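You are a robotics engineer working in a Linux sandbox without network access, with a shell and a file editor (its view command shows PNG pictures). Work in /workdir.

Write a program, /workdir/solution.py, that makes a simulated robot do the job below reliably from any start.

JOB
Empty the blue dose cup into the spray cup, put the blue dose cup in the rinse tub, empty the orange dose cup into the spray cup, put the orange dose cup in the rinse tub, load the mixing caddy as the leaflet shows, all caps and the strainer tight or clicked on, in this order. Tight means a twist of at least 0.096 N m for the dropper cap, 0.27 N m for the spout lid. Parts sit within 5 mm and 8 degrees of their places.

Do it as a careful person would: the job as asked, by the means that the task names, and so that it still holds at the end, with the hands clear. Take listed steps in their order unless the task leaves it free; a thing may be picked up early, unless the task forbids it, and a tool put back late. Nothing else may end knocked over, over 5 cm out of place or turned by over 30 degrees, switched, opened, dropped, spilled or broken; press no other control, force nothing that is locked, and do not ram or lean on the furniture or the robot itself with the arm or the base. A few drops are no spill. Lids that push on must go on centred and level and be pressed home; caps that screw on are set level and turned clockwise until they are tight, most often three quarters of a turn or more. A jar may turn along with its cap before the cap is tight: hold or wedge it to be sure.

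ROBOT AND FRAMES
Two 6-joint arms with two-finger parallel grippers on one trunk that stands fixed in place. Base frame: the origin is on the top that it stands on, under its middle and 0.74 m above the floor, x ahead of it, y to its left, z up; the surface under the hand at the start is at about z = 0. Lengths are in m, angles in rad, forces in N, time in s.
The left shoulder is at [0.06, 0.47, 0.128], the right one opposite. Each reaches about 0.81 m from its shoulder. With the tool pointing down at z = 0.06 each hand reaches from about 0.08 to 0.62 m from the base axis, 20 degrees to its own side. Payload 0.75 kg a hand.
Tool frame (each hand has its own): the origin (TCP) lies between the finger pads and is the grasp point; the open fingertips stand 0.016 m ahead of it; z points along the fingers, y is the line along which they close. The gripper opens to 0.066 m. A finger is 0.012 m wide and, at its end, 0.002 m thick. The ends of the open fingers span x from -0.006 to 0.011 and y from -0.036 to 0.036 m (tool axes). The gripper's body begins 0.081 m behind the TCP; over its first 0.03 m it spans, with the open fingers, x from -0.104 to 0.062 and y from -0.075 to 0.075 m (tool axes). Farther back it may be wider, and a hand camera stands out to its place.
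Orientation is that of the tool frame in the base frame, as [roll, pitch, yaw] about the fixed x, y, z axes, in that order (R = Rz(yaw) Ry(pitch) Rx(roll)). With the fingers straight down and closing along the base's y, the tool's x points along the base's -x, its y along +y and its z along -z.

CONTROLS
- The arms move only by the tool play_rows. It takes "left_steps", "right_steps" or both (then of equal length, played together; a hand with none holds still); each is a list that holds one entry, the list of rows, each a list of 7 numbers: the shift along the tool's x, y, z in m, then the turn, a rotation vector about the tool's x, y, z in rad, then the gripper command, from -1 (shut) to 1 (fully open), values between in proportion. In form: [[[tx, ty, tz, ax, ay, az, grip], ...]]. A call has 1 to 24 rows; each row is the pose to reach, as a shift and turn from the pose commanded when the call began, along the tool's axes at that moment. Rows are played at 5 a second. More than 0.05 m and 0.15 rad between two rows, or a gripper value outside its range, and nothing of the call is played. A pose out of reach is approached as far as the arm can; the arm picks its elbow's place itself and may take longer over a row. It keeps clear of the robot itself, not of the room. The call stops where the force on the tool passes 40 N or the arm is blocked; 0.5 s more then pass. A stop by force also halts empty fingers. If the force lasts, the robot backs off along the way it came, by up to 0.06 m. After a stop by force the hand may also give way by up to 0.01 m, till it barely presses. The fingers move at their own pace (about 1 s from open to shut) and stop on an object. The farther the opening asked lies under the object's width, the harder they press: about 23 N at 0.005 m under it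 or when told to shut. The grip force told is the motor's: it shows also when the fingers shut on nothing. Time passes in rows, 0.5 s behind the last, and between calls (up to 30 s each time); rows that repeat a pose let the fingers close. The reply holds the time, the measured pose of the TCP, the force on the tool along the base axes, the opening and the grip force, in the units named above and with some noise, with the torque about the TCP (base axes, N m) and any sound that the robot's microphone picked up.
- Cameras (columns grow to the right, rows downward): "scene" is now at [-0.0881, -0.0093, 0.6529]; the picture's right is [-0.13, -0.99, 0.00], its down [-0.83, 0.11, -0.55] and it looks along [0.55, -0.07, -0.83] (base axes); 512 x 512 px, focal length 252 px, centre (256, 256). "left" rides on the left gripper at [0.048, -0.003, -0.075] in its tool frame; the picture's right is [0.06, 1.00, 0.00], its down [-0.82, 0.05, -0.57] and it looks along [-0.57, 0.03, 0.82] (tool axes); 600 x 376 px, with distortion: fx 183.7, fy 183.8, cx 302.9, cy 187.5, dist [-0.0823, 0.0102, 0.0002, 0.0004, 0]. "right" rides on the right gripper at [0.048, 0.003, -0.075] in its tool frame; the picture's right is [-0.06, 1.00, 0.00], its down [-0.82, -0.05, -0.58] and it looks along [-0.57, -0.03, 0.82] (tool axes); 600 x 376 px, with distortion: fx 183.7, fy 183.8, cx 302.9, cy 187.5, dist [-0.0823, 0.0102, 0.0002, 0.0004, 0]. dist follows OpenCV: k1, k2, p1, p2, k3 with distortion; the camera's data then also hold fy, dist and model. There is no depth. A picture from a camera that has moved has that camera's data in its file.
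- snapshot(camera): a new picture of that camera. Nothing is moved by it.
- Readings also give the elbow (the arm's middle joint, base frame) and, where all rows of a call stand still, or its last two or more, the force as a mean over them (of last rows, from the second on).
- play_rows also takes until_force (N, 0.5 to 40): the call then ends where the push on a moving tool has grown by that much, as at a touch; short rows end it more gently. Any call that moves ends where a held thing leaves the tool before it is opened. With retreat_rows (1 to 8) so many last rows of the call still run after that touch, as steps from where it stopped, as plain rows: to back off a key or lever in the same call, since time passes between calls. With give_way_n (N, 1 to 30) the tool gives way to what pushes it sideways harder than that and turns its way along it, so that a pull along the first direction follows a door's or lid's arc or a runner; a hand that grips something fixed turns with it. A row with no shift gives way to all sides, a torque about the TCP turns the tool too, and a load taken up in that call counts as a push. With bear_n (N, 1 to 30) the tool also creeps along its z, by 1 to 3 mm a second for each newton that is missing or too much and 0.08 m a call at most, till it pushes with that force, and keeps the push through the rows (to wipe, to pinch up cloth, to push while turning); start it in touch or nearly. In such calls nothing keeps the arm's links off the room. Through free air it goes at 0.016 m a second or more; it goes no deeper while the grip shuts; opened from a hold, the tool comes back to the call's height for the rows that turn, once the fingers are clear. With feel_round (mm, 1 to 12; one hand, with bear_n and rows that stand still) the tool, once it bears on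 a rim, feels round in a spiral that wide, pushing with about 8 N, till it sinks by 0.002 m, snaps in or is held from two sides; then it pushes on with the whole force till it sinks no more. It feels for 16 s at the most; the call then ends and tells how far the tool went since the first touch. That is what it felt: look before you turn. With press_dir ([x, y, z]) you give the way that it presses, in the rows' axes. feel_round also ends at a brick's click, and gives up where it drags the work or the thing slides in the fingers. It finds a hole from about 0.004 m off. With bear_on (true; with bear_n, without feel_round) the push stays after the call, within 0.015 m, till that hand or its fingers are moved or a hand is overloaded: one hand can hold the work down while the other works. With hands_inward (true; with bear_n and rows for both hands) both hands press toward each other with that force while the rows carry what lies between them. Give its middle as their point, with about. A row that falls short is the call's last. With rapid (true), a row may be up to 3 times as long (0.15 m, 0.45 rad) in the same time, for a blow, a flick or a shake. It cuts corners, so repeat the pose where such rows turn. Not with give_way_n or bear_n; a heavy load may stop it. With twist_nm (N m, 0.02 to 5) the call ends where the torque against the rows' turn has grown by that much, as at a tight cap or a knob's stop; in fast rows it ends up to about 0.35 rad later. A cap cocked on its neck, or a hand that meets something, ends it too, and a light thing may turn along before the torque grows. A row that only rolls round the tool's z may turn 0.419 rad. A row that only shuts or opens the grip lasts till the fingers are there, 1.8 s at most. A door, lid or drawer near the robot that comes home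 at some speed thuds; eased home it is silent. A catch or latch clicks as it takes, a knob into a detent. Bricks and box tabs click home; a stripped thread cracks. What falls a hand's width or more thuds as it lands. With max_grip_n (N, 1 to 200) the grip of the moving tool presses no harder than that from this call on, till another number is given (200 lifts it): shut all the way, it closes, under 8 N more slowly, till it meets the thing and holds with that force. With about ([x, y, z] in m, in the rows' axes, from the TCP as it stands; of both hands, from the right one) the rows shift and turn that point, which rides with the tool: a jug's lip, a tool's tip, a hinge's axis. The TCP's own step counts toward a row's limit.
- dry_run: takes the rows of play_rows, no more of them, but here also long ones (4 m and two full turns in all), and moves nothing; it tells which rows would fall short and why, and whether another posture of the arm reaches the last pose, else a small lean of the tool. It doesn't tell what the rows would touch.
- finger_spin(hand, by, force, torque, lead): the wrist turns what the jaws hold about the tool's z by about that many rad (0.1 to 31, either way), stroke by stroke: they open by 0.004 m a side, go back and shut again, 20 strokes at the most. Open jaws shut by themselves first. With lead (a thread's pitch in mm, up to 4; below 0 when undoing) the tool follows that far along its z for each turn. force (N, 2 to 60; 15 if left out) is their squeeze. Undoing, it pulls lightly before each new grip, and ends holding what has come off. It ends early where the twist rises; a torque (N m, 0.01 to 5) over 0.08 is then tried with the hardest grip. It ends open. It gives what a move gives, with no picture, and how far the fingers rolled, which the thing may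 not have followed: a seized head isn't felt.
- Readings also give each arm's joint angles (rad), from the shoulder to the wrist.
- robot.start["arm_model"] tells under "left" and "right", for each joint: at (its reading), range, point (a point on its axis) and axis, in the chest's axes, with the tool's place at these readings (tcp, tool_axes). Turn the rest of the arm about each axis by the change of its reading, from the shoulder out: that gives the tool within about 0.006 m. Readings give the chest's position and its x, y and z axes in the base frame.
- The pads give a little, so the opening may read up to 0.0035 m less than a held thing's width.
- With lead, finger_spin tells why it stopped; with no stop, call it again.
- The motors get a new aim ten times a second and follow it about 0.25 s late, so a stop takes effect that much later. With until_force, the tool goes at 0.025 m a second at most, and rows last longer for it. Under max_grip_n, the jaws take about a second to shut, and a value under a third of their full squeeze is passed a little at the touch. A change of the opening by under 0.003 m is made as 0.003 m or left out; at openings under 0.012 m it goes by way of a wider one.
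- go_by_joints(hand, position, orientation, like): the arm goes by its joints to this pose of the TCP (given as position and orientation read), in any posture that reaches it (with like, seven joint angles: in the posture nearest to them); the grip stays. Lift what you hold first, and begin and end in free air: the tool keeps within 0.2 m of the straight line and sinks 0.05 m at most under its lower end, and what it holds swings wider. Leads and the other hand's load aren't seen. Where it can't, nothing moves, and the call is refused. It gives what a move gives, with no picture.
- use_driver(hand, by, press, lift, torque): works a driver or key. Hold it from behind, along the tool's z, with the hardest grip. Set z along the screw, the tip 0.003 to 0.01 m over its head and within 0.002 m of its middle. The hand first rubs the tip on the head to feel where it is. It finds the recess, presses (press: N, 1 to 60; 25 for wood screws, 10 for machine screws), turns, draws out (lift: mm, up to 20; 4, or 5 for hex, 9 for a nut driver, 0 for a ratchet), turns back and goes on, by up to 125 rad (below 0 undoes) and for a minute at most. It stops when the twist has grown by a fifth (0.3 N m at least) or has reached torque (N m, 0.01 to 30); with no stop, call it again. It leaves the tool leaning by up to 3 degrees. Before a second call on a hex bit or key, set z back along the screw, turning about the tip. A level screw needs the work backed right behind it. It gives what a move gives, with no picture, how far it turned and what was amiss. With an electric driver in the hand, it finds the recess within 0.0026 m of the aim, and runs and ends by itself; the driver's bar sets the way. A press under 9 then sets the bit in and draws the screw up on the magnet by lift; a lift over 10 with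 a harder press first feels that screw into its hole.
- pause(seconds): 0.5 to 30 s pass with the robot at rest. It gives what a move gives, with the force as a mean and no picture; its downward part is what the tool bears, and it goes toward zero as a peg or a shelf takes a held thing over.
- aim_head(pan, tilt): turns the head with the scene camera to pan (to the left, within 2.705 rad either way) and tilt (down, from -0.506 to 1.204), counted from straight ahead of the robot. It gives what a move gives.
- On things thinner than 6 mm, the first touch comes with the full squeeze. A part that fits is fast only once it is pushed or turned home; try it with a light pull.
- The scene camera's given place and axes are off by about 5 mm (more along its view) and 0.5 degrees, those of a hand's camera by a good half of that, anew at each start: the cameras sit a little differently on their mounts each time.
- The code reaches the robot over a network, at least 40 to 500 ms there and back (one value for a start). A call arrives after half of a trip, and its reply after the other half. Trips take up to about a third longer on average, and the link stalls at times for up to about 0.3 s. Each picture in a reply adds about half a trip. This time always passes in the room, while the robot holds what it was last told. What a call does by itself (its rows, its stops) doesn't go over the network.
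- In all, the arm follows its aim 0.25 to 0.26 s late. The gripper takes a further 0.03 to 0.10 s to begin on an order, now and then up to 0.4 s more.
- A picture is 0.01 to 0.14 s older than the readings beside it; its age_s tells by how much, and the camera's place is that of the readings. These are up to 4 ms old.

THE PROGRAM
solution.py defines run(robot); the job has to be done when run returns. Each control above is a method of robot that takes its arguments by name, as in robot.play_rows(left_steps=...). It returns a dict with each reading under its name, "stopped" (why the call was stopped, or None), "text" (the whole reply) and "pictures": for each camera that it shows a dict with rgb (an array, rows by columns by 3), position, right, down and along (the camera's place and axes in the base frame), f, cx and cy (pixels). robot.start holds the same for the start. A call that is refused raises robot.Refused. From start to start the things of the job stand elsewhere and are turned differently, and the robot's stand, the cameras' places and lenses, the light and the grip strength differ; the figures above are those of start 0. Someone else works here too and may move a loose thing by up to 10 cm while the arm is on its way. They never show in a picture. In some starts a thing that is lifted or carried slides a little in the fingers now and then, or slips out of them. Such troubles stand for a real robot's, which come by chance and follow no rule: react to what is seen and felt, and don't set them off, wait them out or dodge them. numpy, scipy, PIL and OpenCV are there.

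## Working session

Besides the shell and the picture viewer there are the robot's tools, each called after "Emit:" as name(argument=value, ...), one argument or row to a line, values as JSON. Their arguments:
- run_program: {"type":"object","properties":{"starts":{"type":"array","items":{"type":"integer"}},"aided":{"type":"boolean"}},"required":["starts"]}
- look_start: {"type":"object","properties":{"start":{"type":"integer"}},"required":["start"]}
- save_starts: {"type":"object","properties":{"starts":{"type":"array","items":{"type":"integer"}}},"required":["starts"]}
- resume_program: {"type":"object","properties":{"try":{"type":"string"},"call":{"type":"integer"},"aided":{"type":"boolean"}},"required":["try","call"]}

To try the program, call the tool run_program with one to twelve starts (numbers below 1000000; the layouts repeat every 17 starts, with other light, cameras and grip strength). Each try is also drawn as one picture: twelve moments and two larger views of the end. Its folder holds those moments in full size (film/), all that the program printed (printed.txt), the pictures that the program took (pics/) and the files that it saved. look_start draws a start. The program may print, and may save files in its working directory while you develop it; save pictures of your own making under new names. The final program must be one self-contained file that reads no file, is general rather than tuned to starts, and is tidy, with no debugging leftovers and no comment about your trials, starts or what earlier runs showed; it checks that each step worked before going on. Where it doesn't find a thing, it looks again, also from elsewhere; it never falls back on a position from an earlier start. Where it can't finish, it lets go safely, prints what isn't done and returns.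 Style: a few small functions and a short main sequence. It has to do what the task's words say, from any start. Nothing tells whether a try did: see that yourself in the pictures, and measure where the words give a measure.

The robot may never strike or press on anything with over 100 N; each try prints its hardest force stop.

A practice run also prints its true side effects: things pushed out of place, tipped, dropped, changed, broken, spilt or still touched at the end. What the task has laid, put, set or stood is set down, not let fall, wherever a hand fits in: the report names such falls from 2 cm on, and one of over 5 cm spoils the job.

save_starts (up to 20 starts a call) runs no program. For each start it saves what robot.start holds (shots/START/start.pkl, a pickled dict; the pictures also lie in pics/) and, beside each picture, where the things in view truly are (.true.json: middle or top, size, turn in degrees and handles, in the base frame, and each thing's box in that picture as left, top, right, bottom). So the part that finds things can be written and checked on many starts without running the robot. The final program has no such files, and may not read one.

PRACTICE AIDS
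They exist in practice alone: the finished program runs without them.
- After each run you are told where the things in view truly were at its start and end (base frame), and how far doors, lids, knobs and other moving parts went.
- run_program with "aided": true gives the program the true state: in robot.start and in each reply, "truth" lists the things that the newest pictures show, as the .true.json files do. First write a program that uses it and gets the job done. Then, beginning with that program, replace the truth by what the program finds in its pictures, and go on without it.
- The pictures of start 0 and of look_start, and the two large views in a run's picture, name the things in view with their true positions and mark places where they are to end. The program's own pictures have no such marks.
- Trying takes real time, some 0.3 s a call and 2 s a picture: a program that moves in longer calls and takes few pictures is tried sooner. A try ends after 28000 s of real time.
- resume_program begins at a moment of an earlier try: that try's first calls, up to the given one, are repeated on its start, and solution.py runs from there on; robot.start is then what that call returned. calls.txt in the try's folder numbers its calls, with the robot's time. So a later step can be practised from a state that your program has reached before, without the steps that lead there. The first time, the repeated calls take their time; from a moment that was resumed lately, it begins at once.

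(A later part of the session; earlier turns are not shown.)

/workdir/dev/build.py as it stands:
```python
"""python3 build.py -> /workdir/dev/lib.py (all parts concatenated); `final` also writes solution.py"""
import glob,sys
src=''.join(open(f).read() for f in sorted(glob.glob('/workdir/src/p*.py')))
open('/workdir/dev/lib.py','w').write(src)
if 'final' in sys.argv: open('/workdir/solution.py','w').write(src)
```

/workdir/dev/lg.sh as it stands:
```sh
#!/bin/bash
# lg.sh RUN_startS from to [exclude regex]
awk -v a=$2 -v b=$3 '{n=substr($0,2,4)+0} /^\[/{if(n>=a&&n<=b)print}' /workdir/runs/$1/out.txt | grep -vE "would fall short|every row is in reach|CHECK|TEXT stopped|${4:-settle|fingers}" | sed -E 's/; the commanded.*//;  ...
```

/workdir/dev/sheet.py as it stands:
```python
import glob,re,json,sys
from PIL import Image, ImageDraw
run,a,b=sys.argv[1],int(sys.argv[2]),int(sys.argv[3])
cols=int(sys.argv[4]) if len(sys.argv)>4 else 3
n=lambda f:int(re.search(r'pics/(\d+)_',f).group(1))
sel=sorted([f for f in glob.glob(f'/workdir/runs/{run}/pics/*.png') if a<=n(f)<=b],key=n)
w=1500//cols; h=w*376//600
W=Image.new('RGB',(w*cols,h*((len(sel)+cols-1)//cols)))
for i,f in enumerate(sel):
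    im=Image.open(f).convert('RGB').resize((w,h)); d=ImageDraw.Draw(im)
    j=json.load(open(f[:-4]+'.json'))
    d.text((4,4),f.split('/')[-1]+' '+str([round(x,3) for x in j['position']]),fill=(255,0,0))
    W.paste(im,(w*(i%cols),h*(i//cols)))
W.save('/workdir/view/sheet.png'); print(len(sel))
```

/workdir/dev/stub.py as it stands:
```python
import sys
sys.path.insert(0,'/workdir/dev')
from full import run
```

```bash
cd /workdir; cat dev/cfg.json; cd dev; python3 build.py; echo '{"until": 2, "keep_views": 1}' > cfg.json; cp stub.py ../solution.py; cat ../src/p3_vision.py
```

```text
{"keep_views":0}


# ---------------------------------------------------------------- pictures

TABLE_RGB = np.array([119, 148, 127], np.float32)
# Ranges of hue, saturation and brightness, in the light that gives the table TABLE_RGB.
PALETTE = (
    (TABLE, (-170, -120), (0.045, 0.14), (-0.9, 0.4)),
    (GROUND, (-170, -120), (0.05, 0.14), (-0.8, 0.4)),
    (GROUND, (-65, -25), (0.06, 0.16), (-0.6, 0.4)),
    (WOOD, (-65, -25), (0.045, 0.14), (-1.3, 0.35)),
    (BLACK, (-360, 360), (-1, 0.045), (-9, -0.35)),
    (BLACK, (-360, 360), (-1, 0.11), (-9, -0.95)),
    (GREY, (-360, 360), (-1, 0.042), (-9, 0.2)),
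    (GREY, (-360, 360), (-1, 0.11), (-9, -0.95)),
    (SLATE, (-360, 360), (-1, 0.035), (-0.55, 0.0)),
    (WHITE, (-360, 360), (-1, 0.045), (-0.12, 9)),
    (ORANGE, (-62, -20), (0.165, 1), (-9, 9)),
    (BLUE, (98, 142), (0.115, 1), (-9, 0.5)),
    (BLUE, (95, 155), (0.06, 1), (-9, -0.5)),
    (SKY, (100, 170), (0.025, 0.22), (-0.45, 9)),
    (YELLOW, (-108, -66), (0.12, 1), (-0.9, 9)),
    (RED, (-14, 14), (0.16, 1), (-9, 9)),
    (PURPLE, (42, 88), (0.07, 1), (-9, 0.4)),
)
# The same colours under sheen or in glaring light, where they count only against a background that is none of these.
PALE_PALETTE = (
    (ORANGE, (-95, -15), (0.06, 1), (-9, 9)),
    (BLUE, (92, 155), (0.04, 1), (-9, 0.5)),
    (SKY, (-360, 360), (-1, 0.045), (0.1, 9)),
    (YELLOW, (-112, -62), (0.06, 1), (0.2, 9)),
    (RED, (-20, 20), (0.07, 1), (-9, 9)),
    (PURPLE, (35, 92), (0.035, 1), (-9, 9)),
)


@lru_cache
def colour_table(pale=False):
    """How surely each shade is each colour, from 0 to 1."""
    red, green, blue = grid(*[np.arange(80) * 4.0 + 2] * 3).T
    total = red + green + blue + 30
    features = (np.arctan2(blue - green, red - green) / DEG, np.hypot(blue - green, red - green) / total,
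                np.log(total / (TABLE_RGB.sum() + 30)))
    table = np.zeros((len(total), OTHER + 1), np.float32)
    for colour, *ranges in PALETTE + PALE_PALETTE * pale:
        inside = [np.clip(0.5 + np.minimum(value - low, high - value) / blur, 0, 1)
                  for value, (low, high), blur in zip(features, ranges, (12, 0.025, 0.2))]
        table[:, colour] = np.maximum(table[:, colour], np.prod(inside, 0))
    return table


def shade_of(rgb, gain):
    """The colour table's row for each pixel; a warm colour's red or a pale one's blue is guessed where bright light clips it."""
    red, green, blue = np.moveaxis(rgb.astype(np.float32), -1, 0)
    red = red + np.maximum(green - blue, 0) * ((red > 248) & (red - green > 0.4 * (green - blue)))
    blue = np.maximum(blue, (blue > 248) * green * gain[1] / gain[2])
    red, green, blue = (np.clip(channel * factor / 4, 0, 79).astype(np.int32) for channel, factor in zip((red, green, blue), gain))
    return (red * 80 + green) * 80 + blue


def white_balance(rgb, gain=None):
    """Factors that give the table in a picture TABLE_RGB; with none to go on from, most of the picture is taken to be grey."""
    pixels = rgb[::2, ::2].reshape(-1, 3) + np.float32(0.01)
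    gain = np.median(pixels[:, 1:2] / pixels, 0) if gain is None else gain
    red, green, blue = (pixels * gain).T
    table = pixels[(green > 1.15 * red) & (green > 1.07 * blue) & (pixels[:, 1] > 50)]
    return TABLE_RGB / np.median(table, 0) if len(table) > 1500 else gain


def told_camera(picture):
    axes = Rotation.from_matrix(np.stack([picture["right"], picture["down"], picture["along"]], -1))
    return pose_of(picture["position"], axes.as_matrix())


class View:
    """A picture with the camera that took it and the robot's parts as they stood."""

    def __init__(self, camera, picture, robot_bodies):
        self.camera, self.rgb, self.robot_bodies = camera, picture["rgb"], robot_bodies
        self.setting = camera.setting(told_camera(picture))
        self.focal = np.array([picture["f"], picture.get("fy", picture["f"])])
        self.centre = np.array([picture["cx"], picture["cy"]]) - 0.5
        self.lens = picture.get("dist", np.zeros(5))
        self.gain = camera.gain = white_balance(self.rgb, camera.gain)
        self.shades = shade_of(self.rgb, self.gain)
        self.refresh()

    def refresh(self):
        self.pose = self.camera.camera_at(self.setting)
        self.eye = self.pose[:3, 3]

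    def twists(self):
        return self.camera.belief.twists(self.camera.slot, lambda errors: self.camera.camera_at(self.setting, errors))

    def project(self, points):
        """Pixels of points, and whether they lie in the picture."""
        x, y, depth = (self.pose[:3, :3].T @ (points - self.eye).reshape(-1, 3).T).reshape(3, *points.shape[:-1])
        x, y = x / np.maximum(depth, 1e-3), y / np.maximum(depth, 1e-3)
        (k1, k2, p1, p2), square = self.lens[:4], x * x + y * y
        scale = 1 + square * (k1 + k2 * square) + 2 * (p2 * x + p1 * y)
        column = (x * scale + square * p2) * self.focal[0] + self.centre[0]
        row = (y * scale + square * p1) * self.focal[1] + self.centre[1]
        inside = (column > 3) & (row > 3) & (column < self.rgb.shape[1] - 4) & (row < self.rgb.shape[0] - 4) & (square < 5)
        return np.stack([column, row], -1).clip(-100, 1000), inside

    def shades_at(self, points):
        pixels, inside = self.project(points)
        cells = (pixels * inside[..., None] + 0.5).astype(int)
        return self.shades[cells[..., 1], cells[..., 0]], inside

    def brightness(self, points):
        pixels = self.project(points)[0][None].astype(np.float32)
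        return np.median(cv2.remap(self.rgb, pixels, None, cv2.INTER_LINEAR).sum(-1))

    def strips(self, pixels, normals, offsets):
        """The colours along a line across each outline point."""
        lines = pixels[:, None] + offsets[:, None] * normals[:, None]
        image, sideways = self.rgb.astype(np.float32), normals[:, None, ::-1] * (1, -1)
        return sum(cv2.remap(image, (lines + k * sideways).astype(np.float32), None, cv2.INTER_CUBIC, borderMode=cv2.BORDER_REPLICATE)
                   for k in (-1, 0, 1)) / 3


def hidden(eye, points, bodies, margin):
    """Whether the lines of sight to points pass through one of the bodies, or nearer to it than the margin."""
    length, rays = norm(points - eye), unit(points - eye)
    blocked = np.zeros(len(points), bool)
    for shape, pose in bodies:
        middle = pose[:3, :3] @ shape.opaque.middle + pose[:3, 3] - eye
        nearest = rays @ middle
        half = np.sqrt(np.maximum((shape.opaque.reach + margin) ** 2 - middle @ middle + nearest ** 2, 0))
        start, end = np.maximum(nearest - half, 0), np.minimum(nearest + half, length - 2 * MM)
        near = np.nonzero((start < end) & ~blocked)[0]
        if not len(near):
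            continue
        way = np.linspace(start[near], end[near], 24, axis=-1)
        distance = shape.opaque.distance(carry(inverse(pose), eye + way[..., None] * rays[near, None]))
        blocked[near] = (distance < np.minimum(0.1 * (length[near, None] - way) - 0.8 * MM, margin)).any(-1)
    return blocked


def find_edges(view, outline, pixels, normals, reach):
    """For each outline point: how far out along its normal the fitting edge lies, and how sure that is."""
    offsets = np.arange(-np.ceil(reach.max()) - 4, np.ceil(reach.max()) + 4.1, 0.5)
    strips = view.strips(pixels, normals, offsets)
    strength = 2 * norm(gaussian_filter1d(strips * view.gain, 1.2, axis=1, order=1))
    shades = shade_of(strips, view.gain)
    sure, pale = (colour_table(pale)[shades, outline["inner"][:, None]] for pale in (False, True))
    inner = gaussian_filter1d([sure, pale / 2], 1)
    before, behind = np.roll(inner, 4, -1), np.roll(inner, -4, -1)
    clear, crease = (outline["inner"] == CLEAR)[:, None], (outline["inner"] == outline["outer"])[:, None]
    fine = np.clip((5 - reach[:, None]) / 2.5, 0, 1)
    colours = np.where(crease, 0, (before - behind).max(0, initial=0)) + fine * np.where(clear, 0.5, 0.08 + 0.3 * before[0])
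    peak = (strength >= np.roll(strength, 1, 1)) & (strength >= np.roll(strength, -1, 1)) & (np.abs(offsets) <= reach[:, None])
    sureness = peak * np.clip((strength - 2) / 6, 0, 1) * colours
    merit = sureness * np.sqrt(np.minimum(strength, 25)) * np.exp(-(offsets / reach[:, None]) ** 2)
    rows, best = np.arange(len(merit)), merit.argmax(1).clip(1, len(offsets) - 2)
    left, middle, right = (strength[rows, best + k] for k in (-1, 0, 1))
    between = np.clip((left - right) / np.minimum(left - 2 * middle + right, -1e-6), -1, 1)
    return offsets[best] + 0.25 * between, np.minimum(sureness[rows, best], 1)


@lru_cache(None)
def sketch(shape, direction):
    """Pairs of points just inside and outside a shape's outline, and its colour there, from a rough direction."""
    eye = shape.middle + 0.4 * unit(np.array(direction) + 0.01)
    outline = shape.outline(eye)
    outline = outline[(outline["inner"] != outline["outer"]) & (outline["inner"] != CLEAR)]
    outline = outline[~hidden(eye, outline["point"], [(shape, np.eye(4))], -0.5 * MM)]
    outline = outline[np.linspace(0, len(outline) - 1, min(len(outline), int(24 + 400 * shape.reach))).astype(int)]
    sight = unit(outline["point"] - eye)
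    across = unit(np.cross(outline["tangent"], sight))
    across *= np.sign((across * outline["outward"]).sum(-1, keepdims=True)) * np.clip(shape.reach / 5, 3 * MM, 4.5 * MM)
    return np.stack([outline["point"] - across, outline["point"] + across], 1), outline["inner"]


def resemblance(view, shape, poses):
    """How well a picture shows a shape at each of many poses, 1 at best; the more poses, the fewer points."""
    stride = 1 + min(len(poses) // 700, 3)
    poses = shape.facing(poses, view.eye)
    eyes = carry(inverse(poses), view.eye[None])[:, 0]
    directions = np.round(4 * unit(eyes - shape.middle)).astype(int)
    groups, scores = directions @ (100, 10, 1), np.zeros(len(poses))
    for group in np.unique(groups):
        members = groups == group
        direction = directions[members.argmax()]
        pairs, colours = (values[::stride] for values in sketch(shape, tuple(direction)))
        shades, inside = view.shades_at(carry(poses[members], pairs.swapaxes(0, 1)[:, None]))
        inner, outer = colour_table()[shades, colours]
        ground_inside, ground_outside = colour_table()[shades, np.where(colours == WOOD, TABLE, GROUND)]
        votes = inner * (1 - 0.85 * outer) + 0.45 * (1 - inner) * ((1 - ground_inside) * ground_outside - ground_inside)
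        pale_inner, pale_outer = colour_table(True)[shades, colours]
        votes += pale_inner * (1 - pale_outer) * np.maximum(0.8 - votes, 0)
        scores[members] = (inside.all(0) * votes).sum(-1) / np.maximum(inside.all(0).sum(-1), 0.6 * len(colours))
    return scores
```

Emit:
run_program(
  starts=[153],
  aided=true,
)

```text
start 153: the program ran to its end; ended at 423 s after 161 calls; force stops 0; side effects: none; picture: runs/056_start153/film.png
truly, at the start (base frame, m): blue dose cup middle [0.354, 0.075, 0.03], turned -21.0 degrees; spray cup middle [0.48, 0.043, 0.045], turned 119.0 degrees; rinse tub inside top [0.322, 0.349, 0.004], turned -71.0 degrees; orange dose cup middle [0.566, 0.284, 0.022], turned -128.0 degrees; mixing caddy middle [0.336, -0.1, 0.016], turned -90.0 degrees; reducer dropper middle [0.458, -0.338, 0.082], turned 135.0 degrees; gloss dropper middle [0.333, -0.378, 0.067], turned -90.0 degrees; paint dropper middle [0.266, -0.489, 0.049], turned -98.0 degrees; dropper cap middle [0.509, -0.433, 0.01], turned 20.0 degrees; dropper cap middle [0.245, -0.295, 0.018], turned 90.0 degrees; dropper cap middle [0.475, -0.137, 0.01], turned -108.0 degrees; spout lid middle [0.194, 0.203, 0.022], turned -176.0 degrees; paint strainer middle [0.234, -0.04, 0.007], turned -22.0 degrees; dust cap middle [0.565, 0.18, 0.014], turned -24.0 degrees; cup board middle [0.336, 0.15, 0.004], turned -90.0 degrees; rinse tub middle [0.322, 0.349, 0.011], turned -71.0 degrees
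truly, at the end (base frame, m): blue dose cup middle [0.357, 0.359, 0.026], turned -91.0 degrees; spray cup middle [0.48, 0.043, 0.045], turned 119.0 degrees; rinse tub inside top [0.322, 0.349, 0.004], turned -71.0 degrees; orange dose cup middle [0.566, 0.284, 0.022], turned -128.0 degrees; mixing caddy middle [0.336, -0.1, 0.016], turned -90.0 degrees; reducer dropper middle [0.458, -0.338, 0.082], turned 135.0 degrees; gloss dropper middle [0.333, -0.378, 0.067], turned -90.0 degrees; paint dropper middle [0.266, -0.489, 0.049], turned -98.0 degrees; dropper cap middle [0.509, -0.433, 0.01], turned 20.0 degrees; dropper cap middle [0.245, -0.295, 0.018], turned 90.0 degrees; dropper cap middle [0.475, -0.137, 0.01], turned -108.0 degrees; spout lid middle [0.194, 0.203, 0.022], turned -176.0 degrees; paint strainer middle [0.234, -0.04, 0.007], turned -22.0 degrees; dust cap middle [0.565, 0.18, 0.014], turned -24.0 degrees; rinse tub middle [0.322, 0.349, 0.011], turned -71.0 degrees; polishing cloth middle [0.338, -0.624, 0.017], its own corners [[0.346, -0.633, 0.001], [0.391, -0.539, 0.001], [0.364, -0.552, 0.034], [0.264, -0.756, 0.001]], 26% lying open
DONE 2
real 293 cpu 76 calls 161
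```

```bash
cd /workdir; cp bak/solution_051.py solution.py; python3 dev/sheet.py 055_start153 0 100 6; W=230 dev/lg.sh 056_start153 0 161 | head -70; cat dev/tr.py
```

```text
36
[ 0] survey 
[ 5] tour vague_looks=3
[ 7] look left caddy:97(2.5,0.0) cup_boa:92(4.4,0.3) bot_boa:69(1.4,0.1) rin_tub:95(3.7,0.7)
[ 9] look left cup_boa:93(2.4,0.3) rin_tub:69(4.0,0.5)
[ 12] look left 
[ 14] look left caddy:96(1.9,0.2) cup_boa:81(2.2,0.2) bot_boa:89(1.8,0.4)
[ 17] look left bot_boa:88(1.4,0.3)
[ 19] look left 
[ 21] look left 
[ 24] look left 
[ 27] look right caddy:96(1.2,0.1) bot_boa:85(1.8,0.1)
[ 29] look right 
[ 32] look right 
[ 34] look right 
[ 37] look right caddy:78(1.1,0.1) bot_boa:99(1.2,0.0)
[ 39] look right 
[ 41] look right 
[ 43] look right 
[ 45] find paint
[ 45] inspect paint
[ 47] look right caddy:97(1.4,0.0) bot_boa:99(1.4,0.0)
[ 49] look right rin_tub:79(1.1,0.1) spo_lid:73(1.2,0.1)
[ 49] -> 0.8986
[ 49] INSPECTED paint 0.90 agree 0.90 rate 0.61 [-6.8 -5.2 0.5]
[ 49] find orange cap
[ 49] inspect orange cap
[ 51] look right cup_boa:41 reduc:86(1.3,0.2)
[ 53] look right 
[ 53] -> 0.9241
[ 53] INSPECTED orange cap 0.92 agree 0.92 rate 0.95 [-7.9 -7.1 0.4]
[ 53] find_open_end orange cap
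[ 55] look right ora_cap:92
[ 55] hollowness 0.00
[ 55] find gloss
[ 55] inspect gloss
[ 57] look right 
[ 59] look right 
[ 59] -> 0.8307
[ 59] INSPECTED gloss 0.83 agree 0.83 rate 0.50 [-6.6 -6.5 -0.2]
[ 59] find reducer
[ 59] inspect reducer
[ 61] look right 
[ 63] look right 
[ 63] -> 0.8761
[ 63] INSPECTED reducer 0.88 agree 0.88 rate 0.44 [-7.1 -6.7 -0.3]
[ 63] find blue cap
[ 63] inspect blue cap
[ 65] look right 
[ 68] look right 
[ 68] -> 0.861
[ 68] INSPECTED blue cap 0.86 agree 0.86 rate 0.95 [-6.1 -6.5 0.6]
[ 68] find_open_end blue cap
[ 70] look right blu_cap:92
[ 70] hollowness -0.08
[ 70] find black cap
[ 70] inspect black cap
[ 72] look right 
[ 74] look right 
[ 74] -> 0.7143
[ 74] INSPECTED black cap 0.71 agree 0.71 rate 0.73 [-6.9 -7.5 0.7]
[ 78] look right 
[ 80] look right 
[ 83] look right 
[ 85] look right 
[ 85] reconsidered black cap [ 0.482 -0.13 -0. ] 0 -> [ 0.483 -0.129 -0. ] 0
[ 85] inspect black cap
[ 87] look right 
[ 89] look right 
[ 89] -> 0.9086
[ 89] INSPECTED black cap 0.91 agree 0.91 rate 0.73 [-7. -7.1 0.8]
# dev: tracing, checkpoints
from dv import *
import os,traceback,functools
T0=time.time()
LOG=open('out.txt','a',buffering=1) if os.path.basename(os.getcwd())!='dev' else sys.stdout
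G={'R':None,'cell':None,'depth':0,'npic':0}
def note(*a):
    R=G['R']; print(f"[{R.n if R else 0:4d}]"+'  '*G['depth'],*a,file=LOG)
class Rec:
    def __init__(s,robot,n=0):
        s.r=robot; s.n=n; s.log=[('start',{},robot.start)]; s.start=robot.start; s.Refused=robot.Refused; s.truth={}; s.last=robot.start
    def __getattr__(s,n):
        def f(**k):
            try: r=getattr(s.r,n)(**k)
            except s.Refused as e: note('REFUSED',n,k.get('hand'),str(e)[:150]); raise
            s.n+=1; s.last=r
            s.log.append((n,k,{a:b for a,b in r.items() if a!='pictures'}))
            if r.get('stopped'): note('STOPPED',r['stopped'])
            t=r.get('text','')
            for line in t.split('\n'):
                if not line.startswith(('clock','left_','right_','chest','head','taken','stops so far','right joints','left joints')) and line.strip(): note('TEXT',line[:200])
            for x in r.get('truth') or []:
                if isinstance(x,dict) and 'name' in x:
                    try: s.truth[truth_name(x)]=x
                    except Exception: pass
            return r
        return f
    def save(s): pickle.dump(s.log,open('log.pkl','wb'))
def short(x):
    if isinstance(x,(Thing,ArmModel,Head)): return x.name
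    if isinstance(x,Grip): return f'grip(w{x.width*1000:.0f},l{np.arctan2(-x.pose[0,2],-x.pose[2,2])/DEG:.0f})'
    if isinstance(x,Hold): return f'hold({x.arm.name},{short(x.grip)},{len(x.poses) if x.poses.ndim>2 else 1})'
    if isinstance(x,Seat): return f'seat({short(x.base)},{x.pose[:3,3].round(3)})'
    if isinstance(x,(float,np.floating)): return f'{x:.4g}'
    if isinstance(x,np.ndarray): return str(x.round(3)) if x.size<=6 else ('P'+str(x[:3,3].round(3)) if x.shape==(4,4) else '..')
    if isinstance(x,(Cell,World)): return ''
    if isinstance(x,(tuple,list)): return '('+','.join(short(y) for y in x[:6])+')'
    if isinstance(x,(str,int,bool,type(None))): return str(x)
    return type(x).__name__
def wrap(owner,name,result=False):
    f=getattr(owner,name)
    @functools.wraps(f)
    def g(*a,**k):
        note(name,*[short(x) for x in a],*[f'{p}={short(x)}' for p,x in k.items()]); G['depth']+=1
        try: r=f(*a,**k)
        except Trouble as e:
            if not getattr(e,'told',0): note('TROUBLE',e); e.told=1
            raise
        finally: G['depth']-=1
        if result: note(' ->',short(r))
        return r
    setattr(owner,name,g)
    if owner is lib: globals()[name]=g
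def abbr(n): w=n.split(); return w[0][:5] if len(w)==1 else w[0][:3]+'_'+w[1][:3]
_look=Cell.look
def look(self,camera,*focus,vague=False):
    w=self.world; before={t:t.local_pose for t in w.known()}; tool0=camera.tool if camera is not w.head else None
    sh=_look(self,camera,*focus,vague=vague); v=self.view; G['npic']+=1; n=G['R'].n
    mv={t:gap(p,t.local_pose) for t,p in before.items()}
    note('look',camera.name,'' if tool0 is None else 'dtool '+str((gap(tool0,camera.tool)[:3]*1000).round(1)),' '.join(f"{abbr(t.name)}:{100*x:.0f}"+(f"({norm(mv[t][:3])*1000:.1f},{norm(mv[t][3:])/DEG:.1f})" if norm(mv[t][:3])>.001 or norm(mv[t][3:])>DEG else '') for t,x in sh.items() if x<.5 and t.name!='leaflet' or t in focus or t.holder or norm(mv[t][:3])>.001 or norm(mv[t][3:])>DEG))
    if G.get('ov',True):
        os.makedirs('ov',exist_ok=True); cv2.imwrite(f'ov/{n:04d}_{camera.name}.jpg',overlay(w,v,1.5)[...,::-1],[1,85])
    return sh
Cell.look=look
_settle=Arm.settle
def settle(self,tool,*a,**k):
    n=G['R'].n; r=_settle(self,tool,*a,**k); g=gap(tool,self.tool); note('settle',self.name,'calls',G['R'].n-n,'err',(g[:3]*1000).round(1),(g[3:]*1000).round(0)); return r
Arm.settle=settle
_sf=Arm.set_fingers
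def sf(self,*a,**k):
    t=self.tool; r=_sf(self,*a,**k); note('fingers',self.name,short(a),'->',self.width,self.reply[self.name+'_finger_force'],'moved',(gap(t,self.tool)[:3]*1000).round(1)); return r
Arm.set_fingers=sf
def checkpoint(cell,tag):
    R=cell.robot; cell.robot=None
    for a in cell.arms: a.robot=None
    pickle.dump((cell,R.n),open(f'ck_{tag}.pkl','wb')); cell.robot=R
    for a in cell.arms: a.robot=R
    note('CHECKPOINT',tag,'call',R.n)
def begin(robot,ck=None):
    if ck:
        cell,n=pickle.load(open(ck if ck.startswith('/') else '/workdir/runs/'+ck,'rb')); R=Rec(robot,n); cell.robot=R
        for a in cell.arms:
            q=a.q; a.robot=R; a.learned=np.clip(a.learned,-.003,.003) if 'old' in G else a.learned
            if a.name+'_position' in robot.start: a.read(robot.start)
            if norm(q-a.q)>.03: print('RESUME MISMATCH',a.name,q-a.q); G['R']=R; a.guess_command()
        for a,b in (cell.arms,cell.arms[::-1]): a.partner=b
        G['R']=R
    else:
        R=G['R']=Rec(robot); cell=Cell(R)
    G['cell']=cell
    return cell
def guarded(f):
    def run(robot):
        t0=time.time()
        try: f(robot)
        except Exception: s=traceback.format_exc(); note(s); print(s[-600:])
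        finally:
            G['R'].save(); print('real',round(time.time()-t0),'cpu',round(time.process_time()),'calls',G['R'].n)
    return run
def truth_gap(thing):
    x=G['R'].truth.get(thing.name.replace('capped ',''))
    return x and (np.round(1000*(np.array(x.get('centre',x.get('top')))-thing.middle),1),'tilt',x.get('tilt'),round(tilt_of(thing.pose)/DEG,1))
for n in('pick','inspect','survey','set_down','let_go','stopover','find','tour','recover','park','pour','press','make_room'): wrap(lib,n,n in('inspect','stopover'))

_follow=Arm.follow
def follow(self,waypoints,*a,**k):
    q0=self.q; le=self.learned.copy(); r=_follow(self,waypoints,*a,**k)
    if r and k.get('free',True) and k.get('push') is None:
        held=[t.name for t in G['cell'].world.known() if t.holder is self] if G['cell'] else []
        pickle.dump((self.name,q0,np.array(waypoints),self.q,le,held),open('moves.pkl','ab'))
    return r
Arm.follow=follow
def tr(n): x=G['R'].truth.get(n); return x and (x['centre'],x['yaw'],x['tilt'],x.get('foot_top_z'))
for n in('screw_on','approach','lower'): wrap(lib,n,n=='lower')
_stroke=lib.stroke
def stroke(cell,cap,twist,count,*a):
    r=_stroke(cell,cap,twist,count,*a); jar=cap.base and cap.base.name
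    note('stroke',count,short(twist.grip),'resisted',r,'cap',(cap.middle*1000).round(1),'tilt',round(tilt_of(cap.pose)/DEG,1),tr(cap.name),jar and tr(jar)); return r
lib.stroke=stroke
_ho=lib.hollowness
def ho(*a):
    r=_ho(*a); note('hollowness %.2f'%r); return r
lib.hollowness=ho
wrap(lib,'find_open_end')
```

View /workdir/view/sheet.png

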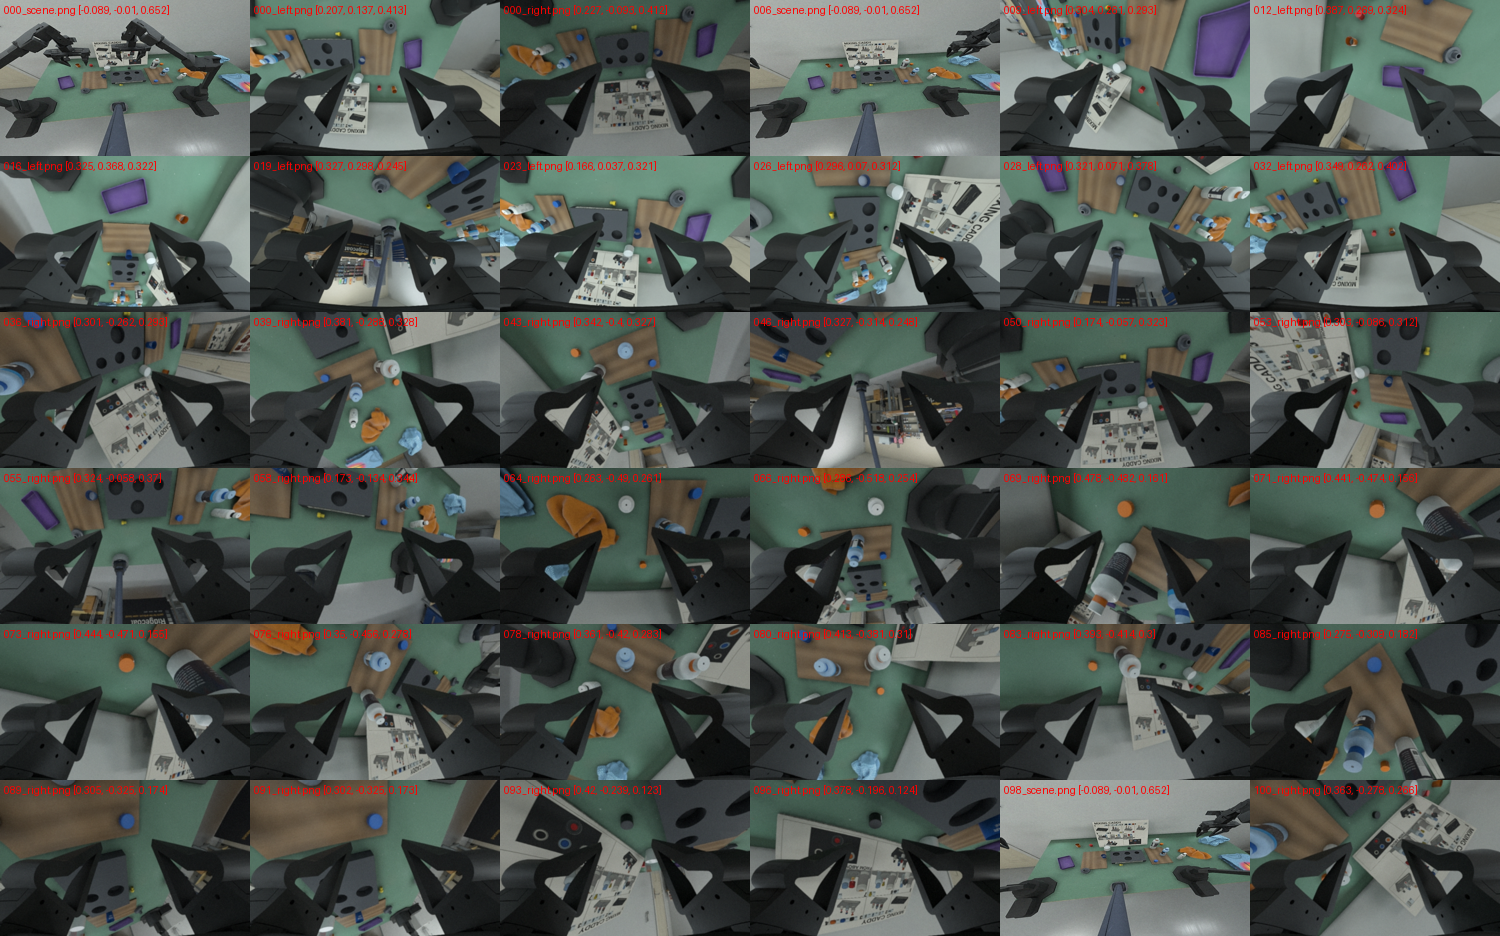

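```bash
cd /workdir/dev; cat dv.py | head -60; sed -n 140,241p ../src/p5_motion.py
```

```text
# dev helpers on top of lib
import pickle,json,time,sys
sys.path.insert(0,'/workdir/dev')
import lib
from lib import *
np.set_printoptions(precision=4,suppress=True,linewidth=200)
def tile(ims,n,path):
    h,w=max(i.shape[0] for i in ims),max(i.shape[1] for i in ims); W=np.zeros((h*((len(ims)+n-1)//n),w*n,3),np.uint8)
    for j,im in enumerate(ims): W[j//n*h:j//n*h+im.shape[0],j%n*w:j%n*w+im.shape[1]]=im
    cv2.imwrite(path,W[...,::-1])
def readq(arm,r):
    arm.q=JOINT_SIGNS[arm.name]*np.array(r[arm.name+'_joint angles'])[[0,1,3,4,5,6]]; arm.width=r[arm.name+'_width']
def new_world():
    b=Belief(); arms=[ArmModel(b,n) for n in('left','right')]; arms[0].partner,arms[1].partner=arms[::-1]; return World(b,arms)
def overlay(w,view,s=1,robot=False,crop=None):
    A=np.array([[s,0,(s-1)/2],[0,s,(s-1)/2]],float); size=(int(view.rgb.shape[1]*s),int(view.rgb.shape[0]*s))
    if crop is not None:
        c=view.project(crop[0])[0]; s=crop[2]/(2*crop[1]*view.focal[0]/norm(crop[0]-view.eye)); A=np.array([[s,0,crop[2]/2-s*c[0]],[0,s,crop[2]/2-s*c[1]]]); size=(crop[2],crop[2])
    im=cv2.warpAffine(view.rgb,A,size,flags=cv2.INTER_CUBIC)
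    def dots(P,c):
        uv,ok=view.project(P)
        for u in (uv[ok]@A[:,:2].T+A[:,2]).round().astype(int):
            if 0<=u[0]<size[0] and 0<=u[1]<size[1]: im[u[1]:u[1]+1+(s>2.5),u[0]:u[0]+1+(s>2.5)]=c
    for t in w.known(): dots(t.placed(w.visible_outline(view,t)),(255,0,255))
    if robot:
        for sh,p in view.robot_bodies+FIXTURES: dots(carry(p,sh.skin),(255,255,0))
    return im
def truth_name(t):
    n=t['name'].replace(' dropper','').replace('paint strainer','strainer').replace('mixing ','').replace(' inside','')
    if n=='dropper cap': n={29:'orange cap',27:'blue cap',25:'black cap'}[round(t['size'][0]*1000)]
    return n
def truths(s):
    T={}
    for c in('scene','left','right'):
        for t in json.load(open(f'/workdir/shots/{s%17}/pics/000_{c}.true.json'))['things']: T.setdefault(truth_name(t),t)
    return T
if not hasattr(lib,'look_over'): lib.look_over=None
            self.glide(tool, pace)
            miss = carry(self.tool, np.array([point])) - carry(tool, np.array([point]))
            if norm(miss[0] * (1, 1, 0.5)) < tolerance and norm(gap(tool, self.tool)[3:]) < 15 * tolerance:
                break

    def set_fingers(self, opening, force=200):
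        self.opening = np.clip(opening, 0, OPENING)
        self.send([self.command] * 4, max_grip_n=force)


def limit_room(q):
    """How far joints stay inside their limits; an elbow that is too straight counts less, as it hardly moves the hand."""
    over_low = np.maximum(q - JOINTS_LOW, (q - JOINTS_LOW) * (1, 1, 0.25, 1, 1, 1))
    return np.minimum(over_low, JOINTS_HIGH - q).min(-1)


def room(world, arm, q, width=None, load=None, without=()):
    """For each set of joint readings, the gap between the arm, with a load (thing, pose in the tool), and all else."""
    bodies = arm.bodies(q, max(arm.width, arm.opening) if width is None else width)[:-1]
    points = [carry(pose, shape.skin) for shape, pose in bodies]
    padding = [np.full(len(shape.skin), 0 if i < len(FINGERS) else 5 * MM) for i, (shape, _) in enumerate(bodies)]
    without = [*without, world.load_of(arm)]
    if load:
        points.append(carry(arm.tool_at(q) @ load[1], load[0].shape.skin))
        padding.append(np.zeros(len(load[0].shape.skin)))
        without.append(load[0])
    points = np.concatenate(points, -2)
    gaps = np.minimum(clearance(points, world.bodies(without) + arm.partner.bodies()), points[..., 2] - world.unseen_height)
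    return (np.minimum(gaps, TABLE_HIGH[0] - points[..., 0]) - np.concatenate(padding)).min(-1)


def effort(start, end):
    return norm((end - start) * (1, 1, 0.8, 0.4, 0.4, 0.2))


def levelled(arm, path, load_pose):
    """A joint path with the tool turned as little as is needed to keep its load upright."""
    tools = arm.tool_at(path)
    loads = tools @ load_pose
    righting = Rotation.from_rotvec(unit(np.cross(loads[:, :3, 2], UP)) * tilt_of(loads)[:, None])
    return arm.joints_to(pose_of(tools[:, :3, 3], righting.as_matrix() @ tools[:, :3, :3]))


def detours(arm, goal):
    """Ways round, the short ones first: up from the start, in toward the arm's easy reach, and out and down to the goal."""
    random, ends, routes = np.random.default_rng(0), arm.tool_at(np.array([arm.q, goal])), []
    shoulder = arm.told_shoulder[:3, 3]
    easy = shoulder + 0.36 * unit((ends[:, :3, 3].mean(0) - shoulder) * (1, 1, 0)) + 0.08 * UP
    for _ in range(300):
        lifted = shift(z=random.uniform(0, 0.16, 2)) @ ends
        drawn_in = shift(*(random.random() * (random.normal(easy, 0.05) - lifted[:, :3, 3])).T) @ lifted
        stops = arm.joints_to(np.array([lifted[0], *drawn_in, lifted[1]]))
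        routes.append([q for q in stops if random.random() < 0.65 and limit_room(q) > -0.05] or [HOME])
    yield from sorted(routes, key=lambda route: effort(np.array([arm.q, *route]), np.array([*route, goal])).sum())


def plan_path(world, arm, goal, load, wanted):
    """A joint path to a goal that keeps a cup upright and, but for its ends, keeps a wanted gap to everything."""
    if limit_room(goal) < -0.05:
        return None
    margin = room(world, arm, np.array([arm.q, goal]), load=load) - 2 * MM
    if margin[1] < -8 * MM:
        return None
    for route in chain([[]], detours(arm, goal)):
        path = subdivided([arm.q, *route, goal], 0.02)
        if load and load[0].name in OPEN_CUPS:
            path = levelled(arm, path, load[1])
            if limit_room(path).min() < -0.05 or np.abs(np.diff([arm.q, *path], axis=0)).max() > 0.5:
                continue
        places = arm.tool_at(path)[:, :3, 3]
        from_ends = norm(places[:, None] - [arm.tool[:3, 3], places[-1]])
        needed = np.minimum((margin + 0.2 * np.maximum(from_ends - 0.01, 0)).min(-1), wanted)
        if all((room(world, arm, path[first::4], load=load) >= needed[first::4]).all() for first in range(min(4, len(path)))):
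            return path if load and load[0].name in OPEN_CUPS else [*route, goal]
    return None


def travel(world, arm, *goals):
    """Moves an arm by its joints, round all that stands in the way, to the first of some goals that it can get to."""
    load = world.load_of(arm) and (world.load_of(arm), world.load_of(arm).local_pose)
    for wanted, goal in product((0.02, 0.007), goals):
        path = plan_path(world, arm, goal, load, wanted)
        if path is not None:
            return arm.go(path, 0.022 if load or wanted < 0.02 else 0.035)
    raise Trouble(f"no clear way for the {arm.name} arm")


def viewpoints(world, arm, target, distance, earlier, side):
    """Joint readings from which the hand's camera sees a point, from a given side, and if possible unlike earlier ones."""
    tilt, heading, roll, farther = grid(np.array([5, 20, 35, 50, 62, 75]) * DEG, np.arange(0, 360, 30) * DEG,
                                        np.arange(0, 360, 45) * DEG, [1, 1.4, 2]).T
    q = arm.joints_to(shift(*target) @ turn(Z, heading) @ turn(Y, np.pi - tilt) @ turn(Z, roll) @ shift(-0.02, 0, -distance * farther))
    costs = effort(arm.q, q) + 8 * farther + np.where((limit_room(q) > 0.05) & (np.abs(q[:, 3::2]) < (1.7, 2.3)).all(-1), 0, np.inf)
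    if side is not None:
        costs[unit(arm.camera_at(q)[:, :3, 3] - target) @ side < 0.65] = np.inf
    if len(earlier):
        costs -= 2 * norm(q[:, None] - np.array(earlier)).min(-1).clip(0, 1.5)
    bodies = [(shape, pose) for shape, pose in world.bodies() + arm.partner.bodies()
              if shape.distance(carry(inverse(pose), target[None])) > 0.012]
    for candidate in q[cheapest(costs)]:
        if not hidden(arm.camera_at(candidate)[:3, 3], target[None], bodies, 0.01)[0] and room(world, arm, candidate) > 0.02:
            yield candidate
```

```bash
cd /workdir/dev; sed -n 1,330p ../src/p4_world.py
```

```text
# ---------------------------------------------------------------- what is believed about robot and things

class Belief:
    """Mean and covariance of all unknown errors."""

    def __init__(self):
        self.mean, self.covariance = np.zeros(0), np.zeros((0, 0))

    def add(self, spreads):
        slot = np.arange(len(spreads)) + len(self.mean)
        self.mean, self.covariance = np.pad(self.mean, (0, len(slot))), np.pad(self.covariance, (0, len(slot)))
        self.loosen(slot, np.diag(np.square(spreads)))
        return slot

    def fade(self, slot, share):
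        self.mean[slot] *= share
        self.covariance[slot] *= share
        self.covariance[:, slot] *= share

    def loosen(self, slot, covariance):
        self.covariance[np.ix_(slot, slot)] += covariance

    def saved(self):
        return self.mean.copy(), self.covariance.copy()

    def restore(self, saved):
        self.mean, self.covariance = saved[0].copy(), saved[1].copy()

    def twists(self, slot, pose_for):
        """How a pose that depends on a slot's errors moves with each error, in the base frame."""
        poses = pose_for(self.mean[slot] + 1e-6 * np.eye(len(slot) + 1, len(slot)))
        twists = np.zeros((6, len(self.mean)))
        twists[:, slot] = adjoint(poses[-1]) @ gap(poses[-1], poses[:-1]).T / 1e-6
        return twists


def spread(across, height, tilt, yaw):
    return np.array([across, across, height, tilt, tilt, yaw])


MISSED_SHARE, FOUND_SHARE, LIKELY_SHARE, SURE_SHARE, WELL_FOUND_SHARE = 0.25, 0.4, 0.5, 0.72, 0.8
SLIDE_SPREAD, SLIDES = np.array([3 * MM, MM, 5 * MM, 1.5 * DEG, 8 * DEG, 1.5 * DEG]), np.arange(-6, 25, 3) * MM


class Head:
    """The scene camera."""

    def __init__(self, belief):
        self.belief, self.name, self.gain = belief, "scene", None
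        self.slot = belief.add(spread(5 * MM, 8 * MM, 0.5 * DEG, 0.5 * DEG))

    def setting(self, told_pose):
        return told_pose

    def camera_at(self, told_pose, errors=None):
        return told_pose @ nudge(self.belief.mean[self.slot] if errors is None else errors)

    def forget_posture(self):
        """The head stays as it is."""


class ArmModel:
    """Where an arm truly is at given joint readings."""

    BASE, OFFSETS, SAG, REST, MOUNT, JAWS = *(slice(i, i + 6) for i in range(0, 30, 6)), 30
    REST_SPREAD = spread(0.5 * MM, 0.5 * MM, 0.002, 0.002)

    def __init__(self, belief, name, mount):
        self.belief, self.name, self.gain = belief, name, None
        self.slot = belief.add(np.r_[spread(5 * MM, 4 * MM, 0.005, 0.005), [0.03] * 6, [0.008] * 6,
                                     self.REST_SPREAD, spread(3 * MM, 3 * MM, 0.006, 0.006), MM])
        self.told_shoulder, self.mount = shift(*SHOULDERS[name]), mount
        self.q, self.seen_at, self.width = np.zeros(6), np.zeros(6), OPENING

    def setting(self, told_pose):
        return joints_for(inverse(self.told_shoulder) @ told_pose @ inverse(self.mount))

    def links_at(self, q, errors=None):
        errors = self.belief.mean[self.slot] if errors is None else errors
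        shoulder = self.told_shoulder @ nudge(errors[..., self.BASE])
        q = q + errors[..., self.OFFSETS] + errors[..., self.SAG] * gravity_loads(q)
        elbow, _, tool = link_poses(q)
        tool = displaced(shoulder @ tool, errors[..., self.REST]) @ shift(y=errors[..., self.JAWS])
        return shoulder @ turn(Z, q[..., 0]) @ turn(Y, q[..., 1]), shoulder @ elbow, tool

    def tool_at(self, q, errors=None):
        return self.links_at(q, errors)[2]

    def camera_at(self, q, errors=None):
        errors = self.belief.mean[self.slot] if errors is None else errors
        return self.tool_at(q, errors) @ self.mount @ nudge(errors[..., self.MOUNT])

    def joints_to(self, tool):
        """The readings at which the tool truly has a pose."""
        errors = self.belief.mean[self.slot]
        tool = displaced(tool @ shift(y=-errors[self.JAWS]), -errors[self.REST])
        q = joints_for(inverse(self.told_shoulder @ nudge(errors[self.BASE])) @ tool) - errors[self.OFFSETS]
        return q - errors[self.SAG] * gravity_loads(q)

    @property
    def tool(self):
        return self.tool_at(self.q)

    def twists(self):
        return self.belief.twists(self.slot, lambda errors: self.tool_at(self.q, errors))

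    def bodies(self, q=None, width=None):
        """Shapes and poses of fingers, hand and links."""
        upper_arm, forearm, tool = self.links_at(self.q if q is None else q)
        half = (self.width if width is None else width) / 2
        return ([(shape, tool @ shift(y=sign * half)) for sign, shape in FINGERS] + [(shape, tool) for shape in HAND_BLOCKS]
                + [(FOREARM_BLOCK, forearm), (UPPER_ARM_BLOCK, upper_arm)])

    def forget_posture(self):
        """What the model left unexplained in one posture holds less in another."""
        share = np.exp(-0.03 - norm((self.q - self.seen_at)[:5]) / 0.7)
        self.belief.fade(self.slot[self.REST], share)
        self.belief.loosen(self.slot[self.REST], np.diag((1 - share ** 2) * self.REST_SPREAD ** 2))
        self.seen_at = self.q


class Thing:
    """A shape with its pose, kept in the frame of what carries it: the hand that holds it or the thing that it sits in."""

    def __init__(self, belief, name):
        self.belief, self.name = belief, name
        self.slot = belief.add(np.r_[np.zeros(6), 4 * MM])
        self.anchor, self.holder, self.base, self.known, self.doubted = np.eye(4), None, None, False, False
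        self.goal, self.turned = None, 0.0

    @property
    def shape(self):
        return SHAPES[self.name]

    @property
    def frame(self):
        return self.holder.tool if self.holder else self.base.pose if self.base else np.eye(4)

    @property
    def local_pose(self):
        return self.anchor @ nudge(self.belief.mean[self.slot[:6]])

    @property
    def pose(self):
        return self.frame @ self.local_pose

    @property
    def middle(self):
        return carry(self.pose, self.shape.middle[None])[0]

    def saved(self):
        return self.anchor, self.base, self.known, self.belief.saved()

    def restore(self, saved):
        self.anchor, self.base, self.known = saved[:3]
        self.belief.restore(saved[3])

    @property
    def rides(self):
        """Whether it sits on another part, and so on that part's axis."""
        return bool(self.base) and self.base.name not in FLATS

    def stack(self):
        """The thing and the parts that it sits on."""
        return [self] + (self.base.stack() if self.rides else [])

    def put(self, pose, spreads, holder=None, base=None):
        self.holder, self.base, self.known = holder, base, True
        self.anchor = inverse(self.frame) @ pose
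        self.belief.fade(self.slot[:6], 0)
        self.loosen(spreads)

    def loosen(self, spreads):
        """Adds doubt along and about the room's axes, at the thing's middle; if held, the tool's axes, at the TCP."""
        steps = adjoint(inverse(self.pose) @ (self.frame if self.holder else shift(*self.middle))) * spreads
        steps[5] *= self.name in FLATS
        self.belief.loosen(self.slot[:6], steps @ steps.T)

    def slide(self, drop):
        """Supposes that it has slid down between the fingers by about so much since it was gripped."""
        self.belief.mean[self.slot[:6]] = [*self.frame[Z, :3] * (-drop, 0, -drop) @ self.anchor[:3, :3], 0, 0, 0]
        self.loosen(SLIDE_SPREAD / 3)

    def refill(self, rise):
        """Supposes that a liquid in it has risen by about so much."""
        self.belief.mean[self.slot[6]] += rise
        self.belief.loosen(self.slot[6:], (3 * MM) ** 2)

    def jostle(self):
        """A thing that was touched may have shifted and tilted, and so may what it sits in."""
        self.loosen(spread(MM, 0, 0, 0.3 * DEG) if self.name in FLATS else
                    spread(0.1 * MM, 0.7 * MM, 0.1 * DEG, 0) if self.rides else spread(0.7 * MM, 0.5 * MM, 0.8 * DEG, 0))
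        if self.base:
            self.base.jostle()

    def twists(self):
        """How its pose, and the level of a liquid in it, move with each error."""
        twists, carrier = np.zeros((7, len(self.belief.mean))), self.holder or self.base
        if carrier:
            twists[:6] = carrier.twists()[:6]
        twists[:6, self.slot[:6]], twists[6, self.slot[6]] = adjoint(self.pose), 1
        return twists

    def placed(self, outline):
        """Outline points in the base frame, with a liquid's surface level."""
        pose, points = self.pose, outline["point"].copy()
        rise = self.belief.mean[self.slot[6]] - points[:, :2] @ pose[2, :2] / max(pose[2, 2], 0.5)
        points[:, 2] += outline["liquid"] * rise
        return carry(pose, points)


class World:
    """All things, and the ways to correct and find them in pictures."""

    def __init__(self, belief, arms):
        self.belief, self.arms, self.head = belief, arms, Head(belief)
        self.unseen_height, self.whim, self.random = 0.17, 0.0, np.random.default_rng(0)
        self.things = {name: Thing(belief, name) for name in (*FLATS, *PARTS)}

    def __getitem__(self, name):
        return self.things[name]

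    def known(self, names=None):
        return [thing for name, thing in self.things.items() if thing.known and (names is None or name in names)]

    def load_of(self, arm):
        return next((thing for thing in self.known() if thing.holder is arm), None)

    def whims(self, *shape):
        """Random extra costs, so that what has failed is not tried again in just the same way."""
        return self.whim * self.random.random(shape)

    def bodies(self, without=()):
        return FIXTURES + [(thing.shape, thing.pose) for thing in self.known() if thing not in without]

    def obstacles(self, thing):
        """What stands in a thing's way on the table."""
        return [body for body in self.bodies([thing]) if body[0].height > 0.01]

    def view(self, camera, picture):
        bodies = [body for arm in self.arms for body in arm.bodies()[:len(FINGERS) if arm is camera else None]]
        return View(camera, picture, bodies)

    def visible_outline(self, view, thing):
        pose = thing.pose
        outline = thing.shape.outline(carry(inverse(pose), view.eye[None])[0])
        pixels, inside = view.project(carry(pose, outline["point"]))
        spacing = np.clip(view.focal[0] * thing.shape.reach / norm(thing.middle - view.eye) / 15, 0.7, 3)
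        outline = outline[inside][np.unique((pixels[inside] / spacing).round() @ (1, 2000), return_index=True)[1]]
        outline = outline[~hidden(view.eye, carry(pose, outline["point"]), [(thing.shape, pose)], -0.5 * MM)]
        return outline[~hidden(view.eye, thing.placed(outline), view.robot_bodies + self.bodies([thing]), 1.5 * MM)]

    def measure(self, view, thing, outline, camera_twists, zoom, blur):
        """Finds the edges near a thing's outline, and how they would move with its pose against the camera."""
        points, rotation = thing.placed(outline), thing.pose[:3, :3]
        pixels = view.project(points)[0]
        slopes = np.stack([view.project(points + 1e-5 * axis)[0] - pixels for axis in np.eye(3)], -1) / 1e-5
        tangents, outward = ((slopes @ (outline[field] @ rotation.T)[..., None])[..., 0] for field in ("tangent", "outward"))
        normals = unit(tangents)[:, ::-1] * (1, -1)
        normals *= np.where((normals * outward).sum(-1, keepdims=True) < 0, -1, 1)
        pulls = (normals[:, None] @ slopes)[:, 0]
        rows = np.c_[pulls, np.cross(points, pulls), outline["liquid"] * (pulls @ rotation[:, 2])]
        twists = thing.twists() - np.pad(camera_twists, ((0, 1), (0, 0)))
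        frame = np.pad(adjoint(shift(*thing.middle)), (0, 1))
        floor = frame @ np.diag(np.r_[spread(blur, blur, *[0.1 * MM / thing.shape.reach + 2 * blur] * 2), 0] ** 2) @ frame.T
        doubt = np.sqrt(np.abs(((rows @ (twists @ self.belief.covariance @ twists.T + floor)) * rows).sum(-1)))
        reach = np.maximum(np.minimum(1.5 + 2.5 * doubt, 28) * zoom, 2)
        return Sighting(rows, twists, floor, reach, *find_edges(view, outline, pixels, normals, reach))

    def rough_fit(self, view, things, slot):
        """The errors in a slot, drawn from the belief, that make things resemble a picture best."""
        random, covariance = np.random.default_rng(0), self.belief.covariance[np.ix_(slot, slot)]
        twists = {thing: (thing.twists()[:6] - view.twists())[:, slot] for thing in things}
        leaders = np.zeros((30, len(slot)))
        for scatter in (1, 0.4, 0.2, 0.1):
            jitter = random.multivariate_normal(0 * leaders[0], covariance, (22, len(leaders)), check_valid="ignore")
            draws = (leaders + scatter * jitter).reshape(-1, len(slot))
            ratings = sum(resemblance(view, thing.shape, nudge(draws @ twist.T) @ thing.pose) for thing, twist in twists.items())
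            leaders = draws[np.argsort(-ratings)[np.arange(30) // 3]]
        return self.belief.mean[slot] + leaders[0]

    def correct(self, view, things, keep_robot=False, vague_slot=None):
        """Fits the belief to the outlines of things in a picture; gives for each the share that was found."""
        belief, prior, zoom, settled = self.belief, self.belief.mean.copy(), 1.0, 0
        view.refresh()
        if vague_slot is not None:
            belief.mean[vague_slot], zoom = self.rough_fit(view, things, vague_slot), 0.4
            view.refresh()
        camera_twists, blur = (0 * view.twists(), 1.2 * MM) if keep_robot else (view.twists(), 0.15 * MM)
        for round_number in range(12):
            if round_number % 2 == 0:
                outlines = {thing: self.visible_outline(view, thing) for thing in things}
            sightings = {thing: self.measure(view, thing, outline, camera_twists, zoom, blur)
                         for thing, outline in outlines.items() if len(outline) >= 10}
            if not sightings:
                belief.mean = prior
                return {}
            start = belief.mean.copy()
            for sharpness in (0.4, 1, 1):
                parts = [sighting.evidence(belief.mean - start, start - prior, sharpness) for sighting in sightings.values()]
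                information, pull = (sum(part) for part in zip(*parts))
                covariance = np.linalg.solve(np.eye(len(prior)) + belief.covariance @ information, belief.covariance)
                belief.mean = prior + covariance @ pull
            view.refresh()
            zoom *= 0.62
            settled += all(sighting.reach.max() <= 2 for sighting in sightings.values())
            if settled == 2:
                break
        belief.covariance = (covariance + covariance.T) / 2
        return {thing: sighting.found_share() for thing, sighting in sightings.items() if len(sighting.offsets) >= 16}

    def follow_up(self, thing, view):
        """Tries whether a thing that a picture does not bear out well has shifted a little; gives the share found."""
        belief, before = self.belief, self.belief.saved()
        share = self.correct(view, [thing]).get(thing, 0)
        kept, needed = belief.saved() if share >= FOUND_SHARE else before, max(share + 0.12, 0.55)
        stack = thing.stack()
        guesses = [(None, None), (None, np.concatenate([part.slot[:6] for part in stack]))]
        for drop, vague_slot in guesses + [(drop, None) for drop in SLIDES if thing.holder]:
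            belief.restore(before)
            if drop is None:
                self.unsettle(thing)
            else:
                thing.slide(drop)
            better = self.correct(view, stack, vague_slot=vague_slot).get(thing, 0)
            if better > needed:
                share, kept, needed = better, belief.saved(), better + 0.03
        belief.restore(kept)
```

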